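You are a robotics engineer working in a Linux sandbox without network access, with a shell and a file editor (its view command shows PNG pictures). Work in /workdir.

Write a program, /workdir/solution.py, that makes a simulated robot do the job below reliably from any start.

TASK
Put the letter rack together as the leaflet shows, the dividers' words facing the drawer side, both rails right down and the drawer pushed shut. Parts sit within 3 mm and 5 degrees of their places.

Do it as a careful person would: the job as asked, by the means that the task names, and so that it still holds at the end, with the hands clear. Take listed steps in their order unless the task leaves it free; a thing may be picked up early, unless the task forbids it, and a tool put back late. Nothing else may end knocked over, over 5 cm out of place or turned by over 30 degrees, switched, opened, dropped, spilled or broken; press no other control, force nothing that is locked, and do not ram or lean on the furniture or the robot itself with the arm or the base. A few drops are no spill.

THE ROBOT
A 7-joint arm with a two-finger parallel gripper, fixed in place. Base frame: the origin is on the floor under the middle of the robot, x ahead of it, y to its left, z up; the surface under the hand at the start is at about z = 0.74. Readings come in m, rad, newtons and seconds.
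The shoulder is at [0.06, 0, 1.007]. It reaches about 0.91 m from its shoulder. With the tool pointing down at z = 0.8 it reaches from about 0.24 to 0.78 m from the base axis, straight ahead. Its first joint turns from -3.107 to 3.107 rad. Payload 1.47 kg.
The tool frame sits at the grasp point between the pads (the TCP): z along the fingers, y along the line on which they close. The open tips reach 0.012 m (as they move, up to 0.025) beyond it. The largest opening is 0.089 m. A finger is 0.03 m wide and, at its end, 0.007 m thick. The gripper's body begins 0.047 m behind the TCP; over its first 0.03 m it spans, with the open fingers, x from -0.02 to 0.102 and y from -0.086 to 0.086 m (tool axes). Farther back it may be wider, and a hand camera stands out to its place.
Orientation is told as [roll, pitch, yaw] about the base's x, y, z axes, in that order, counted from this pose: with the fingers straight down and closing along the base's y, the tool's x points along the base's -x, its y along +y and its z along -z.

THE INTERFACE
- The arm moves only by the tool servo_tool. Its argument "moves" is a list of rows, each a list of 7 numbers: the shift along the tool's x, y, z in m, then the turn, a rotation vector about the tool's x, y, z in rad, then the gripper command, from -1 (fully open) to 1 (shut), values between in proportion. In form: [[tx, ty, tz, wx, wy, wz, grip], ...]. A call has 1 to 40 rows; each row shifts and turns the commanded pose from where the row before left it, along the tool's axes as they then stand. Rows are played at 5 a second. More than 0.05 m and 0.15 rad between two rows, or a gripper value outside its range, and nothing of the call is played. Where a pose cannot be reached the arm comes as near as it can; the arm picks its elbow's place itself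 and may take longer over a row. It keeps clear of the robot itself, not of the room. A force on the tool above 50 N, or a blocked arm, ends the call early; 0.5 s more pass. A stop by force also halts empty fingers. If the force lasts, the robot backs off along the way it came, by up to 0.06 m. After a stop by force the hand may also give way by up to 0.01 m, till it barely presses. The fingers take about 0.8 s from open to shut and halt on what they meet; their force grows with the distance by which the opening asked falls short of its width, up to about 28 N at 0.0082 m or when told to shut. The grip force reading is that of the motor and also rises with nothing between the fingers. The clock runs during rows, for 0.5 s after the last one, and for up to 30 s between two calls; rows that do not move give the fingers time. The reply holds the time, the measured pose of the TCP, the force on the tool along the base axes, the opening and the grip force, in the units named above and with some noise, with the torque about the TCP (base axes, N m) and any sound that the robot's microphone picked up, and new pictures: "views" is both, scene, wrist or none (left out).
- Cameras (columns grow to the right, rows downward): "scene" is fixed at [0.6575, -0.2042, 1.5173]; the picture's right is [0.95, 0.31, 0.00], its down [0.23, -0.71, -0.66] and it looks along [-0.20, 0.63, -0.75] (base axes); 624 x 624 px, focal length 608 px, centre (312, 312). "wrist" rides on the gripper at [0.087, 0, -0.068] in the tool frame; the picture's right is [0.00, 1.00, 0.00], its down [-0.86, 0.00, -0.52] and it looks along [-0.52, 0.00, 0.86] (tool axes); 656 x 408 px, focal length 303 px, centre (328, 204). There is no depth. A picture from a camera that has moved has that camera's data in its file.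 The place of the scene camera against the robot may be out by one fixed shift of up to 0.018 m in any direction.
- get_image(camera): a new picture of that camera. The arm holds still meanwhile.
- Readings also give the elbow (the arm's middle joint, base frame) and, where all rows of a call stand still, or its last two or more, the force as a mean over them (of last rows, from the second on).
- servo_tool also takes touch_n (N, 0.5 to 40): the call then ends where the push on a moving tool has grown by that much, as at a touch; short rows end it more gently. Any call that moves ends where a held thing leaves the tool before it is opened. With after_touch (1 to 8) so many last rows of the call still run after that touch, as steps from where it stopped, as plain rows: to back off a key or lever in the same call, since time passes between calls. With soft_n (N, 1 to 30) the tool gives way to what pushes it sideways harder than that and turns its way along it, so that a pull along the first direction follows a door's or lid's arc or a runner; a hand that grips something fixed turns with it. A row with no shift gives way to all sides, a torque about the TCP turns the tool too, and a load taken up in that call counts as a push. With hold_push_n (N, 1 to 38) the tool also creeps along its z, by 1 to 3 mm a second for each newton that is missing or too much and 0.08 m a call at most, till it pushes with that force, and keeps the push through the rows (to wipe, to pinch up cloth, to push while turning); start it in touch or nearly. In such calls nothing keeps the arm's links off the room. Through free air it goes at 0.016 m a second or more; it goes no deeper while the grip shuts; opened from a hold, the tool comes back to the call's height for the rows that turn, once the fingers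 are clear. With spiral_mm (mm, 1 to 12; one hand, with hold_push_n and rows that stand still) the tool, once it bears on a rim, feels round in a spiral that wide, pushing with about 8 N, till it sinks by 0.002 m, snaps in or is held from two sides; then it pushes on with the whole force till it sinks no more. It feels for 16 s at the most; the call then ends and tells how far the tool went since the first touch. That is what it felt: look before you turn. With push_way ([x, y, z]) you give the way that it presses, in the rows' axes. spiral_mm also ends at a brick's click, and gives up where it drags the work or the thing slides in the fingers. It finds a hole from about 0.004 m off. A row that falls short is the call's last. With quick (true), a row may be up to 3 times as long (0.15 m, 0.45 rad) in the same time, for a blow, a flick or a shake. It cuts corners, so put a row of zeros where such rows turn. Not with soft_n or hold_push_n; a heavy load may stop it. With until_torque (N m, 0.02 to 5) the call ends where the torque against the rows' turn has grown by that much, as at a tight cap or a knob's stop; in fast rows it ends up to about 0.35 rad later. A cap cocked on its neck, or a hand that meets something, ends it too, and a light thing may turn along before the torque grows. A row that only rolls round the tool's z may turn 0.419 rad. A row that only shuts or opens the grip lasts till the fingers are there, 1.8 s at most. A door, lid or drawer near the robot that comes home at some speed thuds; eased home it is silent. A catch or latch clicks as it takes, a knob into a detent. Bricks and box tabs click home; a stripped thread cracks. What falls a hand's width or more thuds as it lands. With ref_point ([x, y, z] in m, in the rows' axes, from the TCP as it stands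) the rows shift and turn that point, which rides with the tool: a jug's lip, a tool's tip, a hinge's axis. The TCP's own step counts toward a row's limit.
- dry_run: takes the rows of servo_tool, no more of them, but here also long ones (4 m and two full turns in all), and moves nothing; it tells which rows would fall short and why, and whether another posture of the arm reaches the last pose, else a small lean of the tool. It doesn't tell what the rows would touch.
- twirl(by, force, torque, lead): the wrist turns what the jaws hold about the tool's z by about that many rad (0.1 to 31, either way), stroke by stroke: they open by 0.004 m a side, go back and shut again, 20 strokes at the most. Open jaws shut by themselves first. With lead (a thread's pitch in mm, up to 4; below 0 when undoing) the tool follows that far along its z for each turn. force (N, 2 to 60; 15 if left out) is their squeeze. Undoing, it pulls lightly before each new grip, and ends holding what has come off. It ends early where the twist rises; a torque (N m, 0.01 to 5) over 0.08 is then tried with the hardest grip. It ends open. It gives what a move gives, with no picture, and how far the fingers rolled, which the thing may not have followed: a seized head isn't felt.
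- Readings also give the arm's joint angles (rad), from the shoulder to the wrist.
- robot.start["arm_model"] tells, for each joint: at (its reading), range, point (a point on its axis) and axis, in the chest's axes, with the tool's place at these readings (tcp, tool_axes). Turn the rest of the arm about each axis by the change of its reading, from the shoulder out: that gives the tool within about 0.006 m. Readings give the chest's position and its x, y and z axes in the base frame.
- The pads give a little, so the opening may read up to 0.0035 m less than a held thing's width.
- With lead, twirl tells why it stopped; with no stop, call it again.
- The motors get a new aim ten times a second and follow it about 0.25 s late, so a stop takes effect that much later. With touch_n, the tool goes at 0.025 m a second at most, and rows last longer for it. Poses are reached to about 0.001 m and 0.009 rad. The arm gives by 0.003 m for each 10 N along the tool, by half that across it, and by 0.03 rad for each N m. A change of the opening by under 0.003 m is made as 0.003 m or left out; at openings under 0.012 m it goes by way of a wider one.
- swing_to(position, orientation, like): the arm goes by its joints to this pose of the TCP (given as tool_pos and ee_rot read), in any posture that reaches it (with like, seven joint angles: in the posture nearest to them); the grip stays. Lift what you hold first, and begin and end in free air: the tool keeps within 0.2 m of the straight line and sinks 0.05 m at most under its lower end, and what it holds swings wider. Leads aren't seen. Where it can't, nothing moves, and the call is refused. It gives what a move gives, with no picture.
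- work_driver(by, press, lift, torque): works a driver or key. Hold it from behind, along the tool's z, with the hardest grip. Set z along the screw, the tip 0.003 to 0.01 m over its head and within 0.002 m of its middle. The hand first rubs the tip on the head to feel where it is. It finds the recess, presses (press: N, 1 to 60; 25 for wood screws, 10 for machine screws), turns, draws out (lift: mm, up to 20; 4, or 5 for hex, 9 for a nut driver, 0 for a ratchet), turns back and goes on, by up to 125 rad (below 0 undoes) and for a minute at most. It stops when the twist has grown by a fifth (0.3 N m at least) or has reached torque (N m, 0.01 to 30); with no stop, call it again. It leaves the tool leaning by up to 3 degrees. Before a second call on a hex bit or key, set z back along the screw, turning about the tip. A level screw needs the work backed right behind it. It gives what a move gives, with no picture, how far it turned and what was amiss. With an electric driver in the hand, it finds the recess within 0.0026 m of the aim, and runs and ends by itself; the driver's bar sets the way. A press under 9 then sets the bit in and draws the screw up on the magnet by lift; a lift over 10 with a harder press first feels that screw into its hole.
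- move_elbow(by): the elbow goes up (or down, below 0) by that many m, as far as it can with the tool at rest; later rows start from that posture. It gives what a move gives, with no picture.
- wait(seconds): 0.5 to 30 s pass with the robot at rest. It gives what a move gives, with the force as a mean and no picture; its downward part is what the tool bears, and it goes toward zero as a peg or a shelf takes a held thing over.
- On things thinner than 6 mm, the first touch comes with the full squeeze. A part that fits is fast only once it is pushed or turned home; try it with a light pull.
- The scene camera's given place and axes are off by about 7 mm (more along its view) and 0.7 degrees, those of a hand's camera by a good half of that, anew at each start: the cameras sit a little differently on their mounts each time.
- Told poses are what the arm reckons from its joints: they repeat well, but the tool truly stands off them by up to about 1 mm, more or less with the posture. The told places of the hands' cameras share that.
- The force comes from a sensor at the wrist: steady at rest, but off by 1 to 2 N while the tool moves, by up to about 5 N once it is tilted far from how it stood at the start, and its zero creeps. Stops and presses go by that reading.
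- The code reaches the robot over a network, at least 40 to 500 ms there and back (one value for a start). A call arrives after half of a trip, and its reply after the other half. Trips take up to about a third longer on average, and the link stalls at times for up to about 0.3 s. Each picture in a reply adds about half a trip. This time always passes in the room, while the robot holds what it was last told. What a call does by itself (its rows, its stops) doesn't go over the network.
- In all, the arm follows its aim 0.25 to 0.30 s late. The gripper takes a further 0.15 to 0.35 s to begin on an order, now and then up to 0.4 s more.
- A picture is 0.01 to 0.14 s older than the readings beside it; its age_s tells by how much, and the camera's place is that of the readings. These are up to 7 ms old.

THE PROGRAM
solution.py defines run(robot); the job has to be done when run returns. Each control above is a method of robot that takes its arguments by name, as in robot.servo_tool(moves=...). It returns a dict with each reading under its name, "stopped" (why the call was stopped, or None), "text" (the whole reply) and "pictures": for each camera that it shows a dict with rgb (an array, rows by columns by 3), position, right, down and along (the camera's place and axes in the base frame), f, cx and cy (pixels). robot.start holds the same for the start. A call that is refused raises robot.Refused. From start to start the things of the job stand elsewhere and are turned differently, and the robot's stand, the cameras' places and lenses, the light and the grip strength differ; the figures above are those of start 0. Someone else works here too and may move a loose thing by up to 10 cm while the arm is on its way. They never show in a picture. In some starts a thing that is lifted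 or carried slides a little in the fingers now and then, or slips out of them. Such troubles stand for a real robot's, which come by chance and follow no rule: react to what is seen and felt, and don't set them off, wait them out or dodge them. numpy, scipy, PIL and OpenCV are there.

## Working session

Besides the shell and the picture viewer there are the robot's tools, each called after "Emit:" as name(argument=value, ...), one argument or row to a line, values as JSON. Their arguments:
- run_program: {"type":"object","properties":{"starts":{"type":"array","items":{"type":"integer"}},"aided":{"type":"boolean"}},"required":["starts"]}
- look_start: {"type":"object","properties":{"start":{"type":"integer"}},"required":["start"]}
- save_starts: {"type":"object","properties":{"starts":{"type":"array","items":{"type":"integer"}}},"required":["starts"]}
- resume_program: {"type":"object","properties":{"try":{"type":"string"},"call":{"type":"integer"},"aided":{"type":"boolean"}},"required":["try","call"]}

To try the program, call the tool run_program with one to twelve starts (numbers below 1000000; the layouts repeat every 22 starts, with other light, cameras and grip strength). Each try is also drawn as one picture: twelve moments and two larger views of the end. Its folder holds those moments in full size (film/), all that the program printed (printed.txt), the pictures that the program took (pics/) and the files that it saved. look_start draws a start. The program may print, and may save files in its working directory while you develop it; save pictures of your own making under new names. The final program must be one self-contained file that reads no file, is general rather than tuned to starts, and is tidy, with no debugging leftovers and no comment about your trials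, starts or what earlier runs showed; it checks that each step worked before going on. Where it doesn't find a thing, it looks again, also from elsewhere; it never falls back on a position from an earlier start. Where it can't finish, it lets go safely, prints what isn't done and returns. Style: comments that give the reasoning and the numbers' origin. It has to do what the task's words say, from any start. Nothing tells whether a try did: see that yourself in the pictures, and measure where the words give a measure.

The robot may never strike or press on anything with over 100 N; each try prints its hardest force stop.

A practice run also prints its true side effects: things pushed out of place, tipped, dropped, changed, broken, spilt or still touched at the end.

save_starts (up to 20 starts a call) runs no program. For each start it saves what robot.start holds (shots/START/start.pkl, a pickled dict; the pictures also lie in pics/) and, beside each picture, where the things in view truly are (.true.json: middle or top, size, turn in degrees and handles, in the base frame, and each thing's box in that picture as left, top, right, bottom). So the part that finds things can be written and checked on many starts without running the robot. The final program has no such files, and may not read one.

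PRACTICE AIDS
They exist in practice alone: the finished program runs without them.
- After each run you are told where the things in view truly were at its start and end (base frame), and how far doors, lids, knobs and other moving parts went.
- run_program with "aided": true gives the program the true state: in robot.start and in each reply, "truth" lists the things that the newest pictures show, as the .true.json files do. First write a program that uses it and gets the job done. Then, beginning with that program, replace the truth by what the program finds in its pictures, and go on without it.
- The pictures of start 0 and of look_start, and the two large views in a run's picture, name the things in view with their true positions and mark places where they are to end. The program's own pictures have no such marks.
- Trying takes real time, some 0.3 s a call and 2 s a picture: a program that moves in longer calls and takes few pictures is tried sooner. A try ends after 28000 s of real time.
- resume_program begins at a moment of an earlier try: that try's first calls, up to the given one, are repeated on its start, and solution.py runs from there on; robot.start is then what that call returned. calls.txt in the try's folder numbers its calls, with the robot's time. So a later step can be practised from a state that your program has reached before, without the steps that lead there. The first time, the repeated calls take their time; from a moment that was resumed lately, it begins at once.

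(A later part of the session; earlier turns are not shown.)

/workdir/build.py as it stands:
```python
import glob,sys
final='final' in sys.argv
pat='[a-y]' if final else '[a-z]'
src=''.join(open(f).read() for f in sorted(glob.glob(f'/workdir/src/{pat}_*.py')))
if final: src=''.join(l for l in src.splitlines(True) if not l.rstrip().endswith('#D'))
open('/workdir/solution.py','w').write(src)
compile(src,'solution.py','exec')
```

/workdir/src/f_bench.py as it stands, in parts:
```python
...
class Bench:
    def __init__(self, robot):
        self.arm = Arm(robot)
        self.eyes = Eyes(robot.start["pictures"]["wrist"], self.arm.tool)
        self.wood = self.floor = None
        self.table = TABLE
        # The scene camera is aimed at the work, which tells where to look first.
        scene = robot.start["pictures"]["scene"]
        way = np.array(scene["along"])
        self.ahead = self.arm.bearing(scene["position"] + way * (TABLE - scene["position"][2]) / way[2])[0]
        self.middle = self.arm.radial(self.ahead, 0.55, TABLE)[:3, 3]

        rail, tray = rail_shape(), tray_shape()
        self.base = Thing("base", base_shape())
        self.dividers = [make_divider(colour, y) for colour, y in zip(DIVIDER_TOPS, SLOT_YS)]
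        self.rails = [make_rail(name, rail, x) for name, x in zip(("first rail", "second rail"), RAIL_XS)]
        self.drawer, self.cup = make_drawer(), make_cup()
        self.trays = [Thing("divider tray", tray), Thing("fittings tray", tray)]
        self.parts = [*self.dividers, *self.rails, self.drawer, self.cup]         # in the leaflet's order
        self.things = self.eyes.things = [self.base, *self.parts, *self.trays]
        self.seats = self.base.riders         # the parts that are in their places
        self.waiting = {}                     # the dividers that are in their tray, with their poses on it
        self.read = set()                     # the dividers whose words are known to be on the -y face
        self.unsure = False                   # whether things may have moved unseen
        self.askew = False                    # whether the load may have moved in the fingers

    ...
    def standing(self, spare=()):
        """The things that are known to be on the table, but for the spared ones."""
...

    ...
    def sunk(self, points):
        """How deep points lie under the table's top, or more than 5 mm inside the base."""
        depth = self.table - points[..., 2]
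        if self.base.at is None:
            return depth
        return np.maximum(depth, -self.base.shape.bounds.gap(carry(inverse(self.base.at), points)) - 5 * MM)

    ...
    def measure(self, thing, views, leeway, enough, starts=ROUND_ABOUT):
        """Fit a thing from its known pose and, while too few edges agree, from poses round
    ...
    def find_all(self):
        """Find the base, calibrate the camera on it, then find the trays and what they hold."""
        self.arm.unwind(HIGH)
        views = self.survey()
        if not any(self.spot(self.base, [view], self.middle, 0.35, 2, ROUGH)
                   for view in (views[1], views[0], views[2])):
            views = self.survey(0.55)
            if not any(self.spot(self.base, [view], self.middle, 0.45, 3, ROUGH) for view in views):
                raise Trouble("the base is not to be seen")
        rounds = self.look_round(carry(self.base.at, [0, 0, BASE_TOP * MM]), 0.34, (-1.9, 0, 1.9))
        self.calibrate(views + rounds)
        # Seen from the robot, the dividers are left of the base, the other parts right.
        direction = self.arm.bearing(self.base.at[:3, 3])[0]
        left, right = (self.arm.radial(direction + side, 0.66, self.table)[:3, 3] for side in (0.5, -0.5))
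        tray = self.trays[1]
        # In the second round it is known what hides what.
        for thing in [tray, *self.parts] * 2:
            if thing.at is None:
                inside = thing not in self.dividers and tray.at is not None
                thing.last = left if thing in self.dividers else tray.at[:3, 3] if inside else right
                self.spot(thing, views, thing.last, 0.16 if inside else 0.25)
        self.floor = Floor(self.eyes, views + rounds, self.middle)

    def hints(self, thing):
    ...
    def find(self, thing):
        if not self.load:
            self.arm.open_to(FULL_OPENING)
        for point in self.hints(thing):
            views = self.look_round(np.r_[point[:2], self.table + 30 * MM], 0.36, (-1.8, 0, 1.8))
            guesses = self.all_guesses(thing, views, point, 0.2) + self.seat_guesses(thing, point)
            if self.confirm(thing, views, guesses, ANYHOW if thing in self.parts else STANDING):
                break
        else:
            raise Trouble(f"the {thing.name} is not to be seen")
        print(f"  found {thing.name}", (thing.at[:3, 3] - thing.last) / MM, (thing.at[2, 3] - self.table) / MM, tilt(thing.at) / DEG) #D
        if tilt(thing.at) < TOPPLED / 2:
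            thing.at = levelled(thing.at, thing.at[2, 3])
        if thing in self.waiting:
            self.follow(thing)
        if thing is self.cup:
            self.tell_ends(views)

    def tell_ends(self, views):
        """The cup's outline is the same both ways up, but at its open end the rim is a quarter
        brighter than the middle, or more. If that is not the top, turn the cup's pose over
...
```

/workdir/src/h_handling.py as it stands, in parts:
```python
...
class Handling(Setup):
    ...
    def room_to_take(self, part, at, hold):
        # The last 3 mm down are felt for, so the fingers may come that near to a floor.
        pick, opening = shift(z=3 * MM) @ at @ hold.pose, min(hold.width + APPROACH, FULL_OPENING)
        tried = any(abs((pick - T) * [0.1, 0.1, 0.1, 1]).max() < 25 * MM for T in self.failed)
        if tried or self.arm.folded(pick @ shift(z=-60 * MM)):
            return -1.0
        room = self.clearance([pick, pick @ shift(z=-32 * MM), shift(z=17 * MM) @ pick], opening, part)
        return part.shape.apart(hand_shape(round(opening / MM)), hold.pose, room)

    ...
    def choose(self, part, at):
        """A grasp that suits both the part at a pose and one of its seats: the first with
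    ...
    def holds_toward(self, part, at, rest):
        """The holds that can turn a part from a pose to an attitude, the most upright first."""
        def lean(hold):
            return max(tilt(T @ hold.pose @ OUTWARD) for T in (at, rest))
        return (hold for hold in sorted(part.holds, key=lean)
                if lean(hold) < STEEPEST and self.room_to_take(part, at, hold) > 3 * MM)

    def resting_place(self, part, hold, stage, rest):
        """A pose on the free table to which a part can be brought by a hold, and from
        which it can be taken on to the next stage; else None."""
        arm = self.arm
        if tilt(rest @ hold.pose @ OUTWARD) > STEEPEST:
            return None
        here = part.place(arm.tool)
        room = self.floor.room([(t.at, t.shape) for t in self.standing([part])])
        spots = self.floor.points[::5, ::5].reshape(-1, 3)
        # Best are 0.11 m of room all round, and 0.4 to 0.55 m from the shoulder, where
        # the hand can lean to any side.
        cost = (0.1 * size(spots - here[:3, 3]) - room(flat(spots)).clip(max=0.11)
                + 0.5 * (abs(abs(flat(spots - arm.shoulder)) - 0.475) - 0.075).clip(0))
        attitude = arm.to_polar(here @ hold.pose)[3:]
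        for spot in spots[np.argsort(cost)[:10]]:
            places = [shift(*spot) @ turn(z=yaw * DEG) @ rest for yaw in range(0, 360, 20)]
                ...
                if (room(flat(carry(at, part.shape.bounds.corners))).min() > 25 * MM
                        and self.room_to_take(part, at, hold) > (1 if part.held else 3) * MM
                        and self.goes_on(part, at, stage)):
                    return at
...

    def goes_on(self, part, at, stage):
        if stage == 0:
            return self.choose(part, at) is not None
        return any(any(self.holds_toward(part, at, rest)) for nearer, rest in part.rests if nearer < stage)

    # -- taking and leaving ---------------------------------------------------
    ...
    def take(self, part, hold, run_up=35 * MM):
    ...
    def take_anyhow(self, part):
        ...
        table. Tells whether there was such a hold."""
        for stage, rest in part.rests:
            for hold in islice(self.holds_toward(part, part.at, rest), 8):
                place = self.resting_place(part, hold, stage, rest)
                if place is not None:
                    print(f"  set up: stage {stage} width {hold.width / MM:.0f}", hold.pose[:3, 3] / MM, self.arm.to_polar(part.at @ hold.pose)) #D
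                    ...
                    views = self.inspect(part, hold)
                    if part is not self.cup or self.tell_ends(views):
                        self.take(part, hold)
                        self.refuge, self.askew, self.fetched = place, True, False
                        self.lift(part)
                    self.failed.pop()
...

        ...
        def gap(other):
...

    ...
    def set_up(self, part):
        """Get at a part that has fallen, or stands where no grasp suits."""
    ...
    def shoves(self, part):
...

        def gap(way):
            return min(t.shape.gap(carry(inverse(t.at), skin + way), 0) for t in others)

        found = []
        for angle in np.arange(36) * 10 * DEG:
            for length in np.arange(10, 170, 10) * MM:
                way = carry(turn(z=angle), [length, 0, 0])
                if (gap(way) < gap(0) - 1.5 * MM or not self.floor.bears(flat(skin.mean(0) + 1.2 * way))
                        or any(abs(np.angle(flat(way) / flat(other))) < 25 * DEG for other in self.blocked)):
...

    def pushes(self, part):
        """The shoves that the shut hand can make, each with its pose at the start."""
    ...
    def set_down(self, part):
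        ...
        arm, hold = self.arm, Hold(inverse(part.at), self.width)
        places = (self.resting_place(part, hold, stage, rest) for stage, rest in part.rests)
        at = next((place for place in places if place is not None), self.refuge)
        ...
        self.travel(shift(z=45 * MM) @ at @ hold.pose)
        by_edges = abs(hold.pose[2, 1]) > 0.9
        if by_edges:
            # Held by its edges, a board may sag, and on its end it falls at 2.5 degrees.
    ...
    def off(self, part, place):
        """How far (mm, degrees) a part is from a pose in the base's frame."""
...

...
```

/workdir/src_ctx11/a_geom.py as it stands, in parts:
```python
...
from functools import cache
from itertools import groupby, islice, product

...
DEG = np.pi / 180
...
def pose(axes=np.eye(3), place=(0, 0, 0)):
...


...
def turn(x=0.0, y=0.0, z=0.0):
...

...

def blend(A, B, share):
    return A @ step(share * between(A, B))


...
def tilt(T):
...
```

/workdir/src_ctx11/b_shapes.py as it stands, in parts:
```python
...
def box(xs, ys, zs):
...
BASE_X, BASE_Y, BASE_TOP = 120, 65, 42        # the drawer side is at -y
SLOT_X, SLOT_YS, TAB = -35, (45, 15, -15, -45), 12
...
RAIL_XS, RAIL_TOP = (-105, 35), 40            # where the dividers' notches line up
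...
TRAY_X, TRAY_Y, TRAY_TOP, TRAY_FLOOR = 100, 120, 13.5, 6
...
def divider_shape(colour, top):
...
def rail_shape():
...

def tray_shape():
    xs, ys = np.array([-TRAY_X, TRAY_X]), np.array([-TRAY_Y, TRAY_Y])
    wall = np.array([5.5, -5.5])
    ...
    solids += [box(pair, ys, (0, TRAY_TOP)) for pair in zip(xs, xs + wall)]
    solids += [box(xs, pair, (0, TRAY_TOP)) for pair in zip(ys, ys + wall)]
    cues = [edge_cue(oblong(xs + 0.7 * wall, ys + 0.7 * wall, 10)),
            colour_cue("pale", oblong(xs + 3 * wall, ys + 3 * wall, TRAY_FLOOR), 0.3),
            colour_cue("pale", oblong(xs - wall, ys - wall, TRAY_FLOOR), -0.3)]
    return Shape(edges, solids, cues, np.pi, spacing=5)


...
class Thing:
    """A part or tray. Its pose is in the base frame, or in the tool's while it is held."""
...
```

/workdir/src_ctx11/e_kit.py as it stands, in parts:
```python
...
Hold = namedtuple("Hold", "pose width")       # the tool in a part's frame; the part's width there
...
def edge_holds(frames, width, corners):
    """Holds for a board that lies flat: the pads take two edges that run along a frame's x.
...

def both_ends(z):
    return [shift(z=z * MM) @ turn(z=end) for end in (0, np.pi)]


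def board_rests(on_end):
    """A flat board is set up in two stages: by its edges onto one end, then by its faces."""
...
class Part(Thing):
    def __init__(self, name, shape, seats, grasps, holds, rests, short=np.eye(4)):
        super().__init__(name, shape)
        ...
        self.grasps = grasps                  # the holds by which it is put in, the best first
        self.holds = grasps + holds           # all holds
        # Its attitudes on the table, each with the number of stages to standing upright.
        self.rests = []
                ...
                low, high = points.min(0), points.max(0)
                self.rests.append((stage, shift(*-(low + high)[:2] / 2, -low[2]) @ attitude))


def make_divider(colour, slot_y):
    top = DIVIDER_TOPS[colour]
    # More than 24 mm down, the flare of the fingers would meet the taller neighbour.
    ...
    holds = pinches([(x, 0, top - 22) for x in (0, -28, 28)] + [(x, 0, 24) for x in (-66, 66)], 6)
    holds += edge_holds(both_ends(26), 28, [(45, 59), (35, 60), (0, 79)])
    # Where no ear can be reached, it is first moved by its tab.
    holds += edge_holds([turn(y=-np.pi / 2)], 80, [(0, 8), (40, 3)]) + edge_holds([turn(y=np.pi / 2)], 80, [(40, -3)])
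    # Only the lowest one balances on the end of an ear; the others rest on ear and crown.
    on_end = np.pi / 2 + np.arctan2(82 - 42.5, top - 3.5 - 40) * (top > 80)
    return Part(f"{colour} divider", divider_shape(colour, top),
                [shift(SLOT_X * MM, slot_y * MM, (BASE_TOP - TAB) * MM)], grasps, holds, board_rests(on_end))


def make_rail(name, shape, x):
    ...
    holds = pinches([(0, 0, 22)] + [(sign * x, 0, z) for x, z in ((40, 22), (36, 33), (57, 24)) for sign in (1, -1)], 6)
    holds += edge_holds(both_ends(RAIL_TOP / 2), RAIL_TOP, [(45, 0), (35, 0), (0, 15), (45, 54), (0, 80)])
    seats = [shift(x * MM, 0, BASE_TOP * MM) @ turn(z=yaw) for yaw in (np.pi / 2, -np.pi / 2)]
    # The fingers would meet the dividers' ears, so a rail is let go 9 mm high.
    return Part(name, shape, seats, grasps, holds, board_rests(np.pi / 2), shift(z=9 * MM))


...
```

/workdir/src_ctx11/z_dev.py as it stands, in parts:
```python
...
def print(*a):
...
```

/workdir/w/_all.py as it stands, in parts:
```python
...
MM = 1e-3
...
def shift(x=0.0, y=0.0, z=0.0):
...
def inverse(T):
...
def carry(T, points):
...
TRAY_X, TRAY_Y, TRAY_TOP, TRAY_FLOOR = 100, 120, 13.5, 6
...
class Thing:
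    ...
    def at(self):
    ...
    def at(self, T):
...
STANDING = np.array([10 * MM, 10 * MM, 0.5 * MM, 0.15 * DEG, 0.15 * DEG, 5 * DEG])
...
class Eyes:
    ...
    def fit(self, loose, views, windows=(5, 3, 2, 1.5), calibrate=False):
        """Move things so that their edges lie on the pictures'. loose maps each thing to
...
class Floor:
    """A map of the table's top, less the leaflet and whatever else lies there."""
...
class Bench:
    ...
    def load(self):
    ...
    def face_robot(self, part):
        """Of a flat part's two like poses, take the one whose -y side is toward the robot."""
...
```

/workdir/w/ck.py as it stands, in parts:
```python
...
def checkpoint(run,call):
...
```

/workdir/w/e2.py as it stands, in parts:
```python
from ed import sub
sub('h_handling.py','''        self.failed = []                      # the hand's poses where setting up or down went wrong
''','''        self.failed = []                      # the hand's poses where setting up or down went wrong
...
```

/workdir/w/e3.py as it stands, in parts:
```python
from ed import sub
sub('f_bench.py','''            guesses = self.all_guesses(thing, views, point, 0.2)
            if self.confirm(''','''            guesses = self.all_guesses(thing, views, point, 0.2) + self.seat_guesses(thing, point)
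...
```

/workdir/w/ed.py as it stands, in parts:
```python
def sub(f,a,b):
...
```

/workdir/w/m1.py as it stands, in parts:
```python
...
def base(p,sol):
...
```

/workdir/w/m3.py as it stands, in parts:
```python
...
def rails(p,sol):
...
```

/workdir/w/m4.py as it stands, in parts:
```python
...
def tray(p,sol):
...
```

View /workdir/w/o.png

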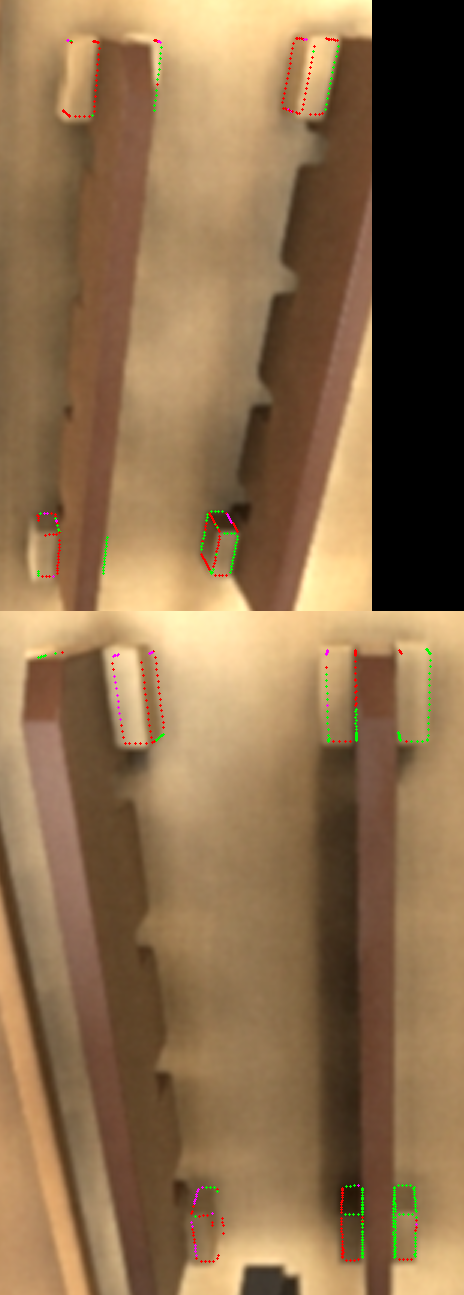

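```bash
cd /workdir/w; cat > t56.py <<'E'
from ck import *
import builtins
for run in sorted(glob.glob('/workdir/runs/040_start*')):
    L,J,view,state=load(run.split('start')[1],'040')
    fs=[f for f in L['fits'] if 'fittings tray' in f['loose']]
    c=fs[0]['call']; k=[f for f in L['fits'] if f['call']==c]
    f=state(c,len(k)-1,'after')
    vs=[view(i) for i in fs[0]['views']]
    T=J.trays[1]; J.face_robot(T); A=T.at.copy(); out=[]
    for dy in (0,5,-5):
        T.at=A@shift(y=dy*MM); q=J.eyes.fit({T:STANDING},vs)[0]
        out.append('%.2f y %.1f'%(q,carry(inverse(T.at),J.rails[0].at[:3,3])[1]/MM) if J.rails[0].at is not None else '-')
    print(run[-3:],len(vs),out)
E
python t56.py
```

```text
124 3 ['0.71 y -15.3', '0.71 y -15.3', '0.60 y -10.1']
125 3 ['0.71 y -10.3', '0.81 y -15.1', '0.77 y -6.9']
126 3 ['0.72 y -9.7', '0.81 y -15.1', '0.76 y -8.3']
127 3 ['0.73 y -15.1', '0.74 y -15.1', '0.70 y -10.4']
128 3 ['0.68 y -9.4', '0.69 y -14.7', '0.61 y -5.8']
129 3 ['0.74 y -10.3', '0.81 y -15.3', '0.70 y -6.8']
130 3 ['0.72 y -9.9', '0.83 y -15.2', '0.71 y -8.3']
131 3 ['0.70 y -9.6', '0.69 y -15.2', '0.70 y -9.6']
132 3 ['0.68 y -9.8', '0.73 y -15.0', '0.65 y -6.2']
133 3 ['0.22 y -45.8', '0.20 y -51.4', '0.20 y -44.1']
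134 3 ['0.83 y -15.3', '0.83 y -15.3', '0.74 y -9.9']
135 3 ['0.81 y -14.5', '0.84 y -15.0', '0.73 y -9.6']
```

```bash
cd /workdir/w; cat > e4.py <<'E'
from ed import sub
sub('b_shapes.py','''def tray_shape():
''','''def tray_shape(rails=()):
    """rails gives the x at which rails stand in it, each between four small blocks."""
''')
sub('b_shapes.py','''    solids += [box(xs, pair, (0, TRAY_TOP)) for pair in zip(ys, ys + wall)]
''','''    solids += [box(xs, pair, (0, TRAY_TOP)) for pair in zip(ys, ys + wall)]
    solids += [box((x + 3.5 * side, x + 9.5 * side), ends, (TRAY_FLOOR, TRAY_FLOOR + 12))
               for x in rails for side in (1, -1) for ends in ((-83, -67), (37, 53))]
''')
sub('f_bench.py','''        rail, tray = rail_shape(), tray_shape()
''','''        rail = rail_shape()
''')
sub('f_bench.py','''[Thing("divider tray", tray), Thing("fittings tray", tray)]''','''[Thing("divider tray", tray_shape()), Thing("fittings tray", tray_shape((-70, -20)))]''')
sub('f_bench.py','''        self.floor = Floor(self.eyes, views + rounds, self.middle)
''','''        if tray.at is not None:
            self.true_tray(views)
        self.floor = Floor(self.eyes, views + rounds, self.middle)

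    def true_tray(self, views):
        """Seen from the robot, the rails' blocks are in the left half of their tray. Its fit
        may have taken the inner edge of a wall for the outer one, which is 5.5 mm off."""
        self.face_robot(self.trays[1])
        self.measure(self.trays[1], views, STANDING, 1, [shift(y=y * MM) for y in (5.5, 0, -5.5)])
''')
sub('f_bench.py','''        if thing is self.cup:
            self.tell_ends(views)
''','''        if thing is self.cup:
            self.tell_ends(views)
        if thing is self.trays[1]:
            self.true_tray(views)
''')
sub('e_kit.py','''def both_ends(z):''','''def aslant(hold, at):
    """An edge hold, fitted to a board that leans on something by up to 35 degrees:
    the pads close level, and reach down as far as its lower edge."""
    up, across = at[2, :3], hold.pose[:3, 1]
    slant = np.arctan2(up @ across, abs(up[1]))
    if not 1 * DEG < abs(slant) < 35 * DEG:
        return hold
    normal = np.array([0, np.sign(up[1]), 0])
    pivot = shift(*hold.pose[:3, 3] * [1, 0, 1])
    change = turn(*slant * np.cross(normal, across)) @ shift(*-normal * hold.width / 2 * np.sin(abs(slant)))
    return Hold(pivot @ change @ inverse(pivot) @ hold.pose, hold.width)


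def both_ends(z):''')
sub('e_kit.py','''    def __init__(self, name, shape, seats, grasps, holds, rests, short=np.eye(4)):''','''    def __init__(self, name, shape, seats, grasps, holds, rests, short=np.eye(4), edges=()):''')
sub('e_kit.py','''        self.holds = grasps + holds           # all holds
''','''        self.holds = grasps + holds           # all holds, but for ...
        self.edges = edges                    # ... those of a board by its edges
''')
sub('e_kit.py','''    holds += edge_holds(both_ends(26), 28, [(45, 59), (35, 60), (0, 79)])
    # Where no ear can be reached, it is first moved by its tab.
    holds += edge_holds([turn(y=-np.pi / 2)], 80, [(0, 8), (40, 3)]) + edge_holds([turn(y=np.pi / 2)], 80, [(40, -3)])
''','''    edges = edge_holds(both_ends(26), 28, [(45, 59), (35, 60), (0, 79)])
    # Where no ear can be reached, it is first moved by its tab.
    edges += edge_holds([turn(y=-np.pi / 2)], 80, [(0, 8), (40, 3)])
    edges += edge_holds([turn(y=np.pi / 2)], 80, [(40, -3)])
''')
sub('e_kit.py','''    return Part(f"{colour} divider", divider_shape(colour, top),
                [shift(SLOT_X * MM, slot_y * MM, (BASE_TOP - TAB) * MM)], grasps, holds, board_rests(on_end))
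''','''    seat = shift(SLOT_X * MM, slot_y * MM, (BASE_TOP - TAB) * MM)
    return Part(f"{colour} divider", divider_shape(colour, top), [seat], grasps, holds,
                board_rests(on_end), edges=edges)
''')
sub('e_kit.py','''    holds += edge_holds(both_ends(RAIL_TOP / 2)''','''    edges = edge_holds(both_ends(RAIL_TOP / 2)''')
sub('e_kit.py','''board_rests(np.pi / 2), shift(z=9 * MM))''','''board_rests(np.pi / 2), shift(z=9 * MM), edges)''')
sub('h_handling.py','''        return (hold for hold in sorted(part.holds, key=lean)
''','''        return (hold for hold in sorted(part.holds + [aslant(hold, at) for hold in part.edges], key=lean)
''')
sub('h_handling.py','''    def resting_place(self, part, hold, stage, rest):
''','''    def resting_place(self, part, hold, stage, rest, known):
''')
sub('h_handling.py','''                        and self.goes_on(part, at, stage)):''','''                        and self.goes_on(part, at, stage, known)):''')
sub('h_handling.py','''    def goes_on(self, part, at, stage):
        if stage == 0:
            return self.choose(part, at) is not None
        return any(any(self.holds_toward(part, at, rest)) for nearer, rest in part.rests if nearer < stage)
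''','''    def goes_on(self, part, at, stage, known):
        """Whether a part can be taken on from a resting place. known notes which holds
        were found to have a resting place in their turn, as that takes long to work out."""
        if stage == 0:
            return self.choose(part, at) is not None
        for nearer, rest in takewhile(lambda entry: entry[0] < stage, part.rests):
            for hold in islice(self.holds_toward(part, at, rest), 4):
                key = hold.pose.tobytes(), rest.tobytes()
                if key not in known:
                    known[key] = self.resting_place(part, hold, nearer, rest, known) is not None
                if known[key]:
                    return True
        return False
''')
sub('a_geom.py','groupby, islice, product','groupby, islice, product, takewhile')
sub('h_handling.py','''        for stage, rest in part.rests:
            for hold in islice(self.holds_toward(part, part.at, rest), 8):
                place = self.resting_place(part, hold, stage, rest)
''','''        known = {}
        for stage, rest in part.rests:
            for hold in islice(self.holds_toward(part, part.at, rest), 8):
                place = self.resting_place(part, hold, stage, rest, known)
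''')
sub('h_handling.py','''self.resting_place(part, hold, stage, rest) for stage''','''self.resting_place(part, hold, stage, rest, {}) for stage''')
sub('h_handling.py','''        by_edges = abs(hold.pose[2, 1]) > 0.9
''','''        by_edges = abs(hold.pose[2, 1]) > 0.8
''')
sub('h_handling.py','''        def gap(way):
            return min(t.shape.gap(carry(inverse(t.at), skin + way), 0) for t in others)

        found = []
''','''        def overlaps(way):
            points = [(t.shape, carry(inverse(t.at), skin + way)) for t in others]
            return np.array([-solid.gap(local).min(initial=0) for shape, local in points for solid in shape.solids])

        found, allowed = [], overlaps(0) + 1.5 * MM
''')
sub('h_handling.py','''                if (gap(way) < gap(0) - 1.5 * MM or not''','''                if ((overlaps(way) > allowed).any() or not''')
E
python e4.py; cat > t57.py <<'E'
from ck import *
for run,c in (('046_start23',57),('046_start28',57),('046_start26',57),('046_start26',150),('046_start26',247),('046_start26',278),('040_start134',695),('046_start24',57),('046_start27',57)):
    L,J,view,state=checkpoint(run,c); J.face_robot(J.trays[1])
    p=J.rails[0]; t0=time.time()
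    class Got(Exception): pass
    def insp(part,hold): raise Got(part.name)
    J.inspect=insp; J.bring_base=lambda **k: False
    def po(part): raise Got('push %s'%[ (w*1e3).round() for _,w in islice(J.pushes(part),1)])
    J.push_out=po
    try: J.set_up(p)
    except Got as e: print(run,c,'tilt',round(tilt(p.at)/DEG),e,'%.1f s'%(time.time()-t0))
E
python t57.py
```

```text
  set up: stage 0 width 6 [ 0.     0.    49.672] [-0.323  0.651  0.795 -0.102 -0.037  0.341]
046_start23 57 tilt 64 second rail 1.3 s
046_start28 57 tilt 82 push [] 0.7 s
  set up: stage 0 width 50 [  0.    -13.     31.621] [ 0.187  0.658  0.776 -0.    -0.001  0.454]
046_start26 57 tilt 114 drawer 0.3 s
  set up: stage 1 width 40 [  6.285 -23.639  18.45 ] [ 0.26   0.592  0.783  0.506 -0.404  0.897]
046_start26 150 tilt 94 first rail 2.4 s
  set up: stage 1 width 40 [ -1.415 -25.021  20.799] [0.682 0.365 0.768 0.514 0.329 2.14 ]
046_start26 247 tilt 88 first rail 4.1 s
  set up: stage 1 width 6 [-64.657   0.     22.861] [ 0.563  0.396  0.871  0.01  -0.032  0.13 ]
046_start26 278 tilt 90 first rail 14.3 s
  set up: stage 0 width 50 [  0.    -10.     38.621] [ 0.145  0.686  0.783 -0.003  0.003  0.394]
040_start134 695 tilt 96 drawer 0.3 s
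  set up: stage 0 width 6 [ 0.     0.    49.672] [ 0.34   0.697  0.795 -0.001 -0.002  0.199]
046_start24 57 tilt 88 second rail 0.3 s
  set up: stage 0 width 6 [-36.      0.     57.672] [ 0.523  0.645  0.804 -0.101 -0.004  0.04 ]
046_start27 57 tilt 71 second rail 0.3 s
```

```bash
cd /workdir/w; cat > e5.py <<'E'
from ed import sub
sub('e_kit.py','''                self.rests.append((stage, shift(*-(low + high)[:2] / 2, -low[2]) @ attitude))
''','''                self.rests.append((stage, shift(*-(low + high)[:2] / 2, -low[2]) @ attitude))

    def holds_at(self, at):
        return self.holds + [aslant(hold, at) for hold in self.edges]
''')
sub('h_handling.py','''sorted(part.holds + [aslant(hold, at) for hold in part.edges], key=lean)''','''sorted(part.holds_at(at), key=lean)''')
sub('h_handling.py','''                    if part is not self.cup or self.tell_ends(views):
                        self.take(part, hold)
''','''                    if part is not self.cup or self.tell_ends(views):
                        # The close look may have shown another slant.
                        self.take(part, min(part.holds_at(part.at), key=lambda other: unlike(hold.pose, other.pose)))
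''')
sub('h_handling.py','''        tried = any(abs((pick - T) * [0.1, 0.1, 0.1, 1]).max() < 25 * MM for T in self.failed)
''','''        tried = any(unlike(pick, T) < 25 * MM for T in self.failed)
''')
sub('a_geom.py','''def blend(A, B, share):''','''def unlike(A, B):
    """How much two poses differ, with a turn counted as the way of a point 0.1 m off."""
    return abs((A - B) * [0.1, 0.1, 0.1, 1]).max()


def blend(A, B, share):''')
sub('h_handling.py','''        known = {}
        for stage, rest in part.rests:''','''        # Seen from afar, it may seem to lie a few mm deep in what bears it.
        part.at, known = shift(z=self.sunk(carry(part.at, part.shape.skin)).max(initial=0)) @ part.at, {}
        for stage, rest in part.rests:''')
sub('f_bench.py','''        """How deep points lie under the table's top, or more than 5 mm inside the base."""
        depth = self.table - points[..., 2]
''','''        """How deep points lie under the table's top or a tray's floor, or more than 5 mm inside the base."""
        depth = self.table - points[..., 2]
        for tray in self.standing([self.base, *self.parts]):
            within = abs(carry(inverse(tray.at), points)[..., :2]) < np.array([TRAY_X - 5, TRAY_Y - 5]) * MM
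            depth = depth + TRAY_FLOOR * MM * within.all(-1)
''')
E
python e5.py; python t57.py
```

```text
  set up: stage 0 width 6 [ 0.     0.    49.672] [-0.323  0.651  0.795 -0.102 -0.037  0.341]
046_start23 57 tilt 64 second rail 1.2 s
  set up: stage 0 width 50 [  0.    -13.     31.621] [ 0.222  0.656  0.776 -0.    -0.     0.295]
046_start28 57 tilt 82 drawer 0.3 s
  set up: stage 0 width 50 [  0.    -13.     31.621] [ 0.187  0.658  0.776 -0.    -0.001  0.454]
046_start26 57 tilt 114 drawer 0.3 s
  set up: stage 1 width 40 [  6.285 -23.639  18.45 ] [ 0.26   0.592  0.783  0.506 -0.404  0.897]
046_start26 150 tilt 94 first rail 2.5 s
  set up: stage 1 width 40 [ -1.415 -25.021  20.799] [0.682 0.365 0.768 0.514 0.329 2.14 ]
046_start26 247 tilt 88 first rail 4.2 s
  set up: stage 1 width 6 [-64.657   0.     22.861] [ 0.563  0.396  0.871  0.01  -0.032  0.13 ]
046_start26 278 tilt 90 first rail 14.8 s
  set up: stage 0 width 50 [  0.    -10.     38.621] [ 0.145  0.686  0.783 -0.003  0.003  0.394]
040_start134 695 tilt 96 drawer 0.3 s
  set up: stage 0 width 6 [ 0.     0.    49.672] [ 0.34   0.697  0.795 -0.001 -0.002  0.199]
046_start24 57 tilt 88 second rail 0.3 s
  set up: stage 0 width 6 [-36.      0.     57.672] [ 0.523  0.645  0.804 -0.101 -0.004  0.04 ]
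046_start27 57 tilt 71 second rail 0.4 s
```

```bash
cd /workdir; python build.py; du -sh runs; df -h /workdir | tail -1
```

```text
10G	runs
/dev/vda        252G   12G   70G  15% /
```

Emit:
run_program(
  starts=[23,26,28,30,31,32,33,34],
)

```text
start 23: the program ran to its end; ended at 730 s after 246 calls; force stops 0; side effects: none; picture: runs/047_start23/film.png
truly, at the start (base frame, m): letter rack base middle [0.683, 0.002, 0.761], turned -141.0 degrees; red divider middle [0.618, 0.302, 0.784], turned -106.0 degrees; yellow divider middle [0.565, 0.317, 0.794], turned -106.0 degrees; green divider middle [0.724, 0.272, 0.804], turned -106.0 degrees; blue divider middle [0.671, 0.287, 0.814], turned -106.0 degrees; notched rail middle [0.676, -0.21, 0.766], turned 1.0 degrees; notched rail middle [0.677, -0.26, 0.766], turned 1.0 degrees; pen cup middle [0.763, -0.334, 0.783], turned -89.0 degrees; stamp drawer middle [0.639, -0.336, 0.759], turned -89.0 degrees; divider tray middle [0.656, 0.291, 0.749], turned -106.0 degrees
truly, at the end (base frame, m): letter rack base middle [0.606, 0.064, 0.761], turned 178.0 degrees; red divider middle [0.618, 0.302, 0.784], turned -106.0 degrees; yellow divider middle [0.565, 0.317, 0.794], turned -106.0 degrees; green divider middle [0.724, 0.272, 0.804], turned -106.0 degrees; blue divider middle [0.671, 0.287, 0.814], turned -106.0 degrees; notched rail middle [0.673, -0.158, 0.743], turned 2.0 degrees; notched rail middle [0.677, -0.26, 0.766], turned 1.0 degrees; pen cup middle [0.763, -0.334, 0.783], turned -89.0 degrees; stamp drawer middle [0.639, -0.336, 0.759], turned -89.0 degrees; divider tray middle [0.656, 0.291, 0.749], turned -106.0 degrees

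start 26: the program ran to its end; ended at 580 s after 259 calls; force stops 0; side effects: none; picture: runs/047_start26/film.png
truly, at the start (base frame, m): letter rack base middle [0.486, 0.375, 0.761], turned -48.0 degrees; red divider middle [0.31, 0.559, 0.784], turned -46.0 degrees; yellow divider middle [0.27, 0.522, 0.794], turned -46.0 degrees; green divider middle [0.39, 0.635, 0.804], turned -46.0 degrees; blue divider middle [0.35, 0.597, 0.814], turned -46.0 degrees; notched rail middle [0.673, 0.254, 0.766], turned 37.0 degrees; notched rail middle [0.702, 0.214, 0.766], turned 37.0 degrees; pen cup middle [0.815, 0.204, 0.783], turned -53.0 degrees; stamp drawer middle [0.716, 0.13, 0.759], turned -53.0 degrees; divider tray middle [0.339, 0.587, 0.749], turned -46.0 degrees
truly, at the end (base frame, m): letter rack base middle [0.486, 0.375, 0.761], turned -48.0 degrees; red divider middle [0.31, 0.559, 0.784], turned -46.0 degrees; yellow divider middle [0.27, 0.522, 0.794], turned -46.0 degrees; green divider middle [0.39, 0.635, 0.804], turned -46.0 degrees; blue divider middle [0.35, 0.597, 0.814], turned -46.0 degrees; notched rail middle [0.373, 0.239, 0.76], turned 40.0 degrees; notched rail middle [0.498, 0.114, 0.76], turned 0.0 degrees; pen cup middle [0.815, 0.204, 0.783], turned -54.0 degrees; stamp drawer middle [0.598, -0.012, 0.753], turned -80.0 degrees; divider tray middle [0.339, 0.587, 0.749], turned -46.0 degrees

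start 28: the program ran to its end; ended at 1199 s after 467 calls; force stops 0; side effects: none; picture: runs/047_start28/film.png
truly, at the start (base frame, m): letter rack base middle [0.479, 0.394, 0.761], turned -123.0 degrees; red divider middle [0.298, 0.574, 0.784], turned -60.0 degrees; yellow divider middle [0.251, 0.547, 0.794], turned -60.0 degrees; green divider middle [0.393, 0.63, 0.804], turned -60.0 degrees; blue divider middle [0.346, 0.602, 0.814], turned -60.0 degrees; notched rail middle [0.677, 0.281, 0.766], turned 31.0 degrees; notched rail middle [0.703, 0.238, 0.766], turned 31.0 degrees; pen cup middle [0.814, 0.217, 0.783], turned -59.0 degrees; stamp drawer middle [0.708, 0.153, 0.759], turned -59.0 degrees; divider tray middle [0.333, 0.595, 0.749], turned -60.0 degrees
truly, at the end (base frame, m): letter rack base middle [0.479, 0.394, 0.761], turned -123.0 degrees; red divider middle [0.298, 0.574, 0.784], turned -60.0 degrees; yellow divider middle [0.251, 0.547, 0.794], turned -60.0 degrees; green divider middle [0.393, 0.63, 0.804], turned -60.0 degrees; blue divider middle [0.346, 0.602, 0.814], turned -60.0 degrees; notched rail middle [0.431, 0.152, 0.76], turned 100.0 degrees; pen cup middle [0.814, 0.218, 0.783], turned -59.0 degrees; stamp drawer middle [0.556, 0.051, 0.753], turned -80.0 degrees; divider tray middle [0.333, 0.595, 0.749], turned -60.0 degrees

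start 30: the program ran to its end; ended at 896 s after 340 calls; force stops 0; side effects: none; picture: runs/047_start30/film.png
truly, at the start (base frame, m): letter rack base middle [0.556, 0.427, 0.761], turned -89.0 degrees; red divider middle [0.312, 0.583, 0.784], turned -51.0 degrees; yellow divider middle [0.269, 0.548, 0.794], turned -51.0 degrees; green divider middle [0.397, 0.652, 0.804], turned -51.0 degrees; blue divider middle [0.354, 0.617, 0.814], turned -51.0 degrees; notched rail middle [0.675, 0.27, 0.766], turned 42.0 degrees; notched rail middle [0.708, 0.233, 0.766], turned 42.0 degrees; pen cup middle [0.821, 0.233, 0.783], turned -48.0 degrees; stamp drawer middle [0.728, 0.151, 0.759], turned -48.0 degrees; fittings tray middle [0.732, 0.228, 0.749], turned -48.0 degrees
truly, at the end (base frame, m): letter rack base middle [0.556, 0.427, 0.761], turned -89.0 degrees; red divider middle [0.312, 0.583, 0.784], turned -51.0 degrees; yellow divider middle [0.269, 0.548, 0.794], turned -51.0 degrees; green divider middle [0.397, 0.652, 0.804], turned -51.0 degrees; blue divider middle [0.354, 0.617, 0.814], turned -51.0 degrees; notched rail middle [0.516, 0.124, 0.76], turned 20.0 degrees; notched rail middle [0.34, 0.298, 0.76], turned 40.0 degrees; pen cup middle [0.822, 0.232, 0.783], turned -49.0 degrees; stamp drawer middle [0.591, 0.023, 0.753], turned -80.0 degrees; fittings tray middle [0.733, 0.227, 0.749], turned -49.0 degrees

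start 31: the program did not end by itself; ended at 4390 s after 1513 calls; force stops 0; side effects: none; picture: runs/047_start31/film.png
truly, at the start (base frame, m): letter rack base middle [0.684, 0.033, 0.761], turned 180.0 degrees; red divider middle [0.615, 0.255, 0.784], turned -86.0 degrees; yellow divider middle [0.561, 0.251, 0.794], turned -86.0 degrees; green divider middle [0.725, 0.262, 0.804], turned -86.0 degrees; blue divider middle [0.67, 0.259, 0.814], turned -86.0 degrees; notched rail middle [0.658, -0.225, 0.766], turned 6.0 degrees; notched rail middle [0.664, -0.274, 0.766], turned 6.0 degrees; pen cup middle [0.757, -0.339, 0.783], turned -84.0 degrees; stamp drawer middle [0.633, -0.353, 0.759], turned -84.0 degrees; divider tray middle [0.655, 0.258, 0.749], turned -86.0 degrees
truly, at the end (base frame, m): letter rack base middle [0.684, 0.033, 0.761], turned 180.0 degrees; red divider middle [0.615, 0.255, 0.784], turned -86.0 degrees; yellow divider middle [0.561, 0.251, 0.794], turned -86.0 degrees; green divider middle [0.725, 0.262, 0.804], turned -86.0 degrees; blue divider middle [0.67, 0.259, 0.814], turned -86.0 degrees; notched rail middle [0.431, 0.17, 0.76], turned 20.0 degrees; notched rail middle [0.611, -0.217, 0.756], turned 20.0 degrees; pen cup middle [0.455, -0.03, 0.777], turned -51.0 degrees; stamp drawer middle [0.406, -0.306, 0.753], turned -140.0 degrees; fittings tray middle [0.623, -0.208, 0.749], turned -70.0 degrees

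start 32: the program ran to its end; ended at 1052 s after 423 calls; force stops 0; side effects: none; picture: runs/047_start32/film.png
truly, at the start (base frame, m): letter rack base middle [0.559, 0.403, 0.761], turned 137.0 degrees; red divider middle [0.326, 0.562, 0.784], turned -41.0 degrees; yellow divider middle [0.289, 0.52, 0.794], turned -41.0 degrees; green divider middle [0.398, 0.645, 0.804], turned -41.0 degrees; blue divider middle [0.362, 0.603, 0.814], turned -41.0 degrees; notched rail middle [0.684, 0.233, 0.766], turned 57.0 degrees; notched rail middle [0.726, 0.206, 0.766], turned 57.0 degrees; pen cup middle [0.835, 0.237, 0.783], turned -33.0 degrees; stamp drawer middle [0.768, 0.132, 0.759], turned -33.0 degrees
truly, at the end (base frame, m): letter rack base middle [0.32, 0.359, 0.761], turned 169.0 degrees; red divider middle [0.326, 0.562, 0.784], turned -41.0 degrees; yellow divider middle [0.289, 0.52, 0.794], turned -41.0 degrees; green divider middle [0.398, 0.645, 0.804], turned -41.0 degrees; blue divider middle [0.362, 0.603, 0.814], turned -41.0 degrees; notched rail middle [0.628, 0.239, 0.743], turned 57.0 degrees; notched rail middle [0.51, 0.102, 0.76], turned 0.0 degrees; pen cup middle [0.836, 0.236, 0.783], turned -33.0 degrees; stamp drawer middle [0.608, 0.003, 0.753], turned -40.0 degrees; divider tray middle [0.352, 0.592, 0.749], turned -41.0 degrees

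start 33: the program ran to its end; ended at 1145 s after 446 calls; force stops 0; side effects: none; picture: runs/047_start33/film.png
truly, at the start (base frame, m): letter rack base middle [0.614, -0.042, 0.761], turned -8.0 degrees; red divider middle [0.619, 0.285, 0.784], turned -88.0 degrees; yellow divider middle [0.564, 0.282, 0.794], turned -88.0 degrees; green divider middle [0.729, 0.289, 0.804], turned -88.0 degrees; blue divider middle [0.674, 0.287, 0.814], turned -88.0 degrees; notched rail middle [0.676, -0.222, 0.766], turned -3.0 degrees; notched rail middle [0.673, -0.272, 0.766], turned -3.0 degrees; pen cup middle [0.754, -0.352, 0.783], turned -93.0 degrees; stamp drawer middle [0.63, -0.344, 0.759], turned -93.0 degrees; fittings tray middle [0.687, -0.293, 0.749], turned -93.0 degrees
truly, at the end (base frame, m): letter rack base middle [0.614, -0.042, 0.761], turned -8.0 degrees; red divider middle [0.619, 0.285, 0.784], turned -88.0 degrees; yellow divider middle [0.564, 0.282, 0.794], turned -88.0 degrees; green divider middle [0.729, 0.289, 0.804], turned -88.0 degrees; blue divider middle [0.674, 0.287, 0.814], turned -88.0 degrees; notched rail middle [0.431, -0.211, 0.76], turned -20.0 degrees; notched rail middle [0.404, -0.412, 0.76], turned -160.0 degrees; pen cup middle [0.754, -0.352, 0.783], turned -93.0 degrees; stamp drawer middle [0.63, -0.345, 0.759], turned -93.0 degrees; divider tray middle [0.659, 0.286, 0.749], turned -88.0 degrees

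start 34: the program ran to its end; ended at 839 s after 308 calls; force stops 0; side effects: none; picture: runs/047_start34/film.png
truly, at the start (base frame, m): letter rack base middle [0.537, 0.468, 0.761], turned 99.0 degrees; red divider middle [0.255, 0.621, 0.784], turned -52.0 degrees; yellow divider middle [0.211, 0.587, 0.794], turned -52.0 degrees; green divider middle [0.341, 0.689, 0.804], turned -52.0 degrees; blue divider middle [0.298, 0.655, 0.814], turned -52.0 degrees; notched rail middle [0.654, 0.294, 0.766], turned 31.0 degrees; notched rail middle [0.68, 0.252, 0.766], turned 31.0 degrees; pen cup middle [0.791, 0.232, 0.783], turned -59.0 degrees; stamp drawer middle [0.685, 0.167, 0.759], turned -59.0 degrees; fittings tray middle [0.703, 0.242, 0.749], turned -59.0 degrees
truly, at the end (base frame, m): letter rack base middle [0.537, 0.468, 0.761], turned 99.0 degrees; red divider middle [0.255, 0.621, 0.784], turned -52.0 degrees; yellow divider middle [0.211, 0.587, 0.794], turned -52.0 degrees; green divider middle [0.341, 0.689, 0.804], turned -52.0 degrees; blue divider middle [0.298, 0.655, 0.814], turned -52.0 degrees; notched rail middle [0.484, 0.162, 0.76], turned 20.0 degrees; notched rail middle [0.384, 0.286, 0.76], turned 40.0 degrees; pen cup middle [0.765, 0.223, 0.783], turned -57.0 degrees; stamp drawer middle [0.662, 0.154, 0.759], turned -58.0 degrees; divider tray middle [0.286, 0.646, 0.749], turned -52.0 degrees
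```

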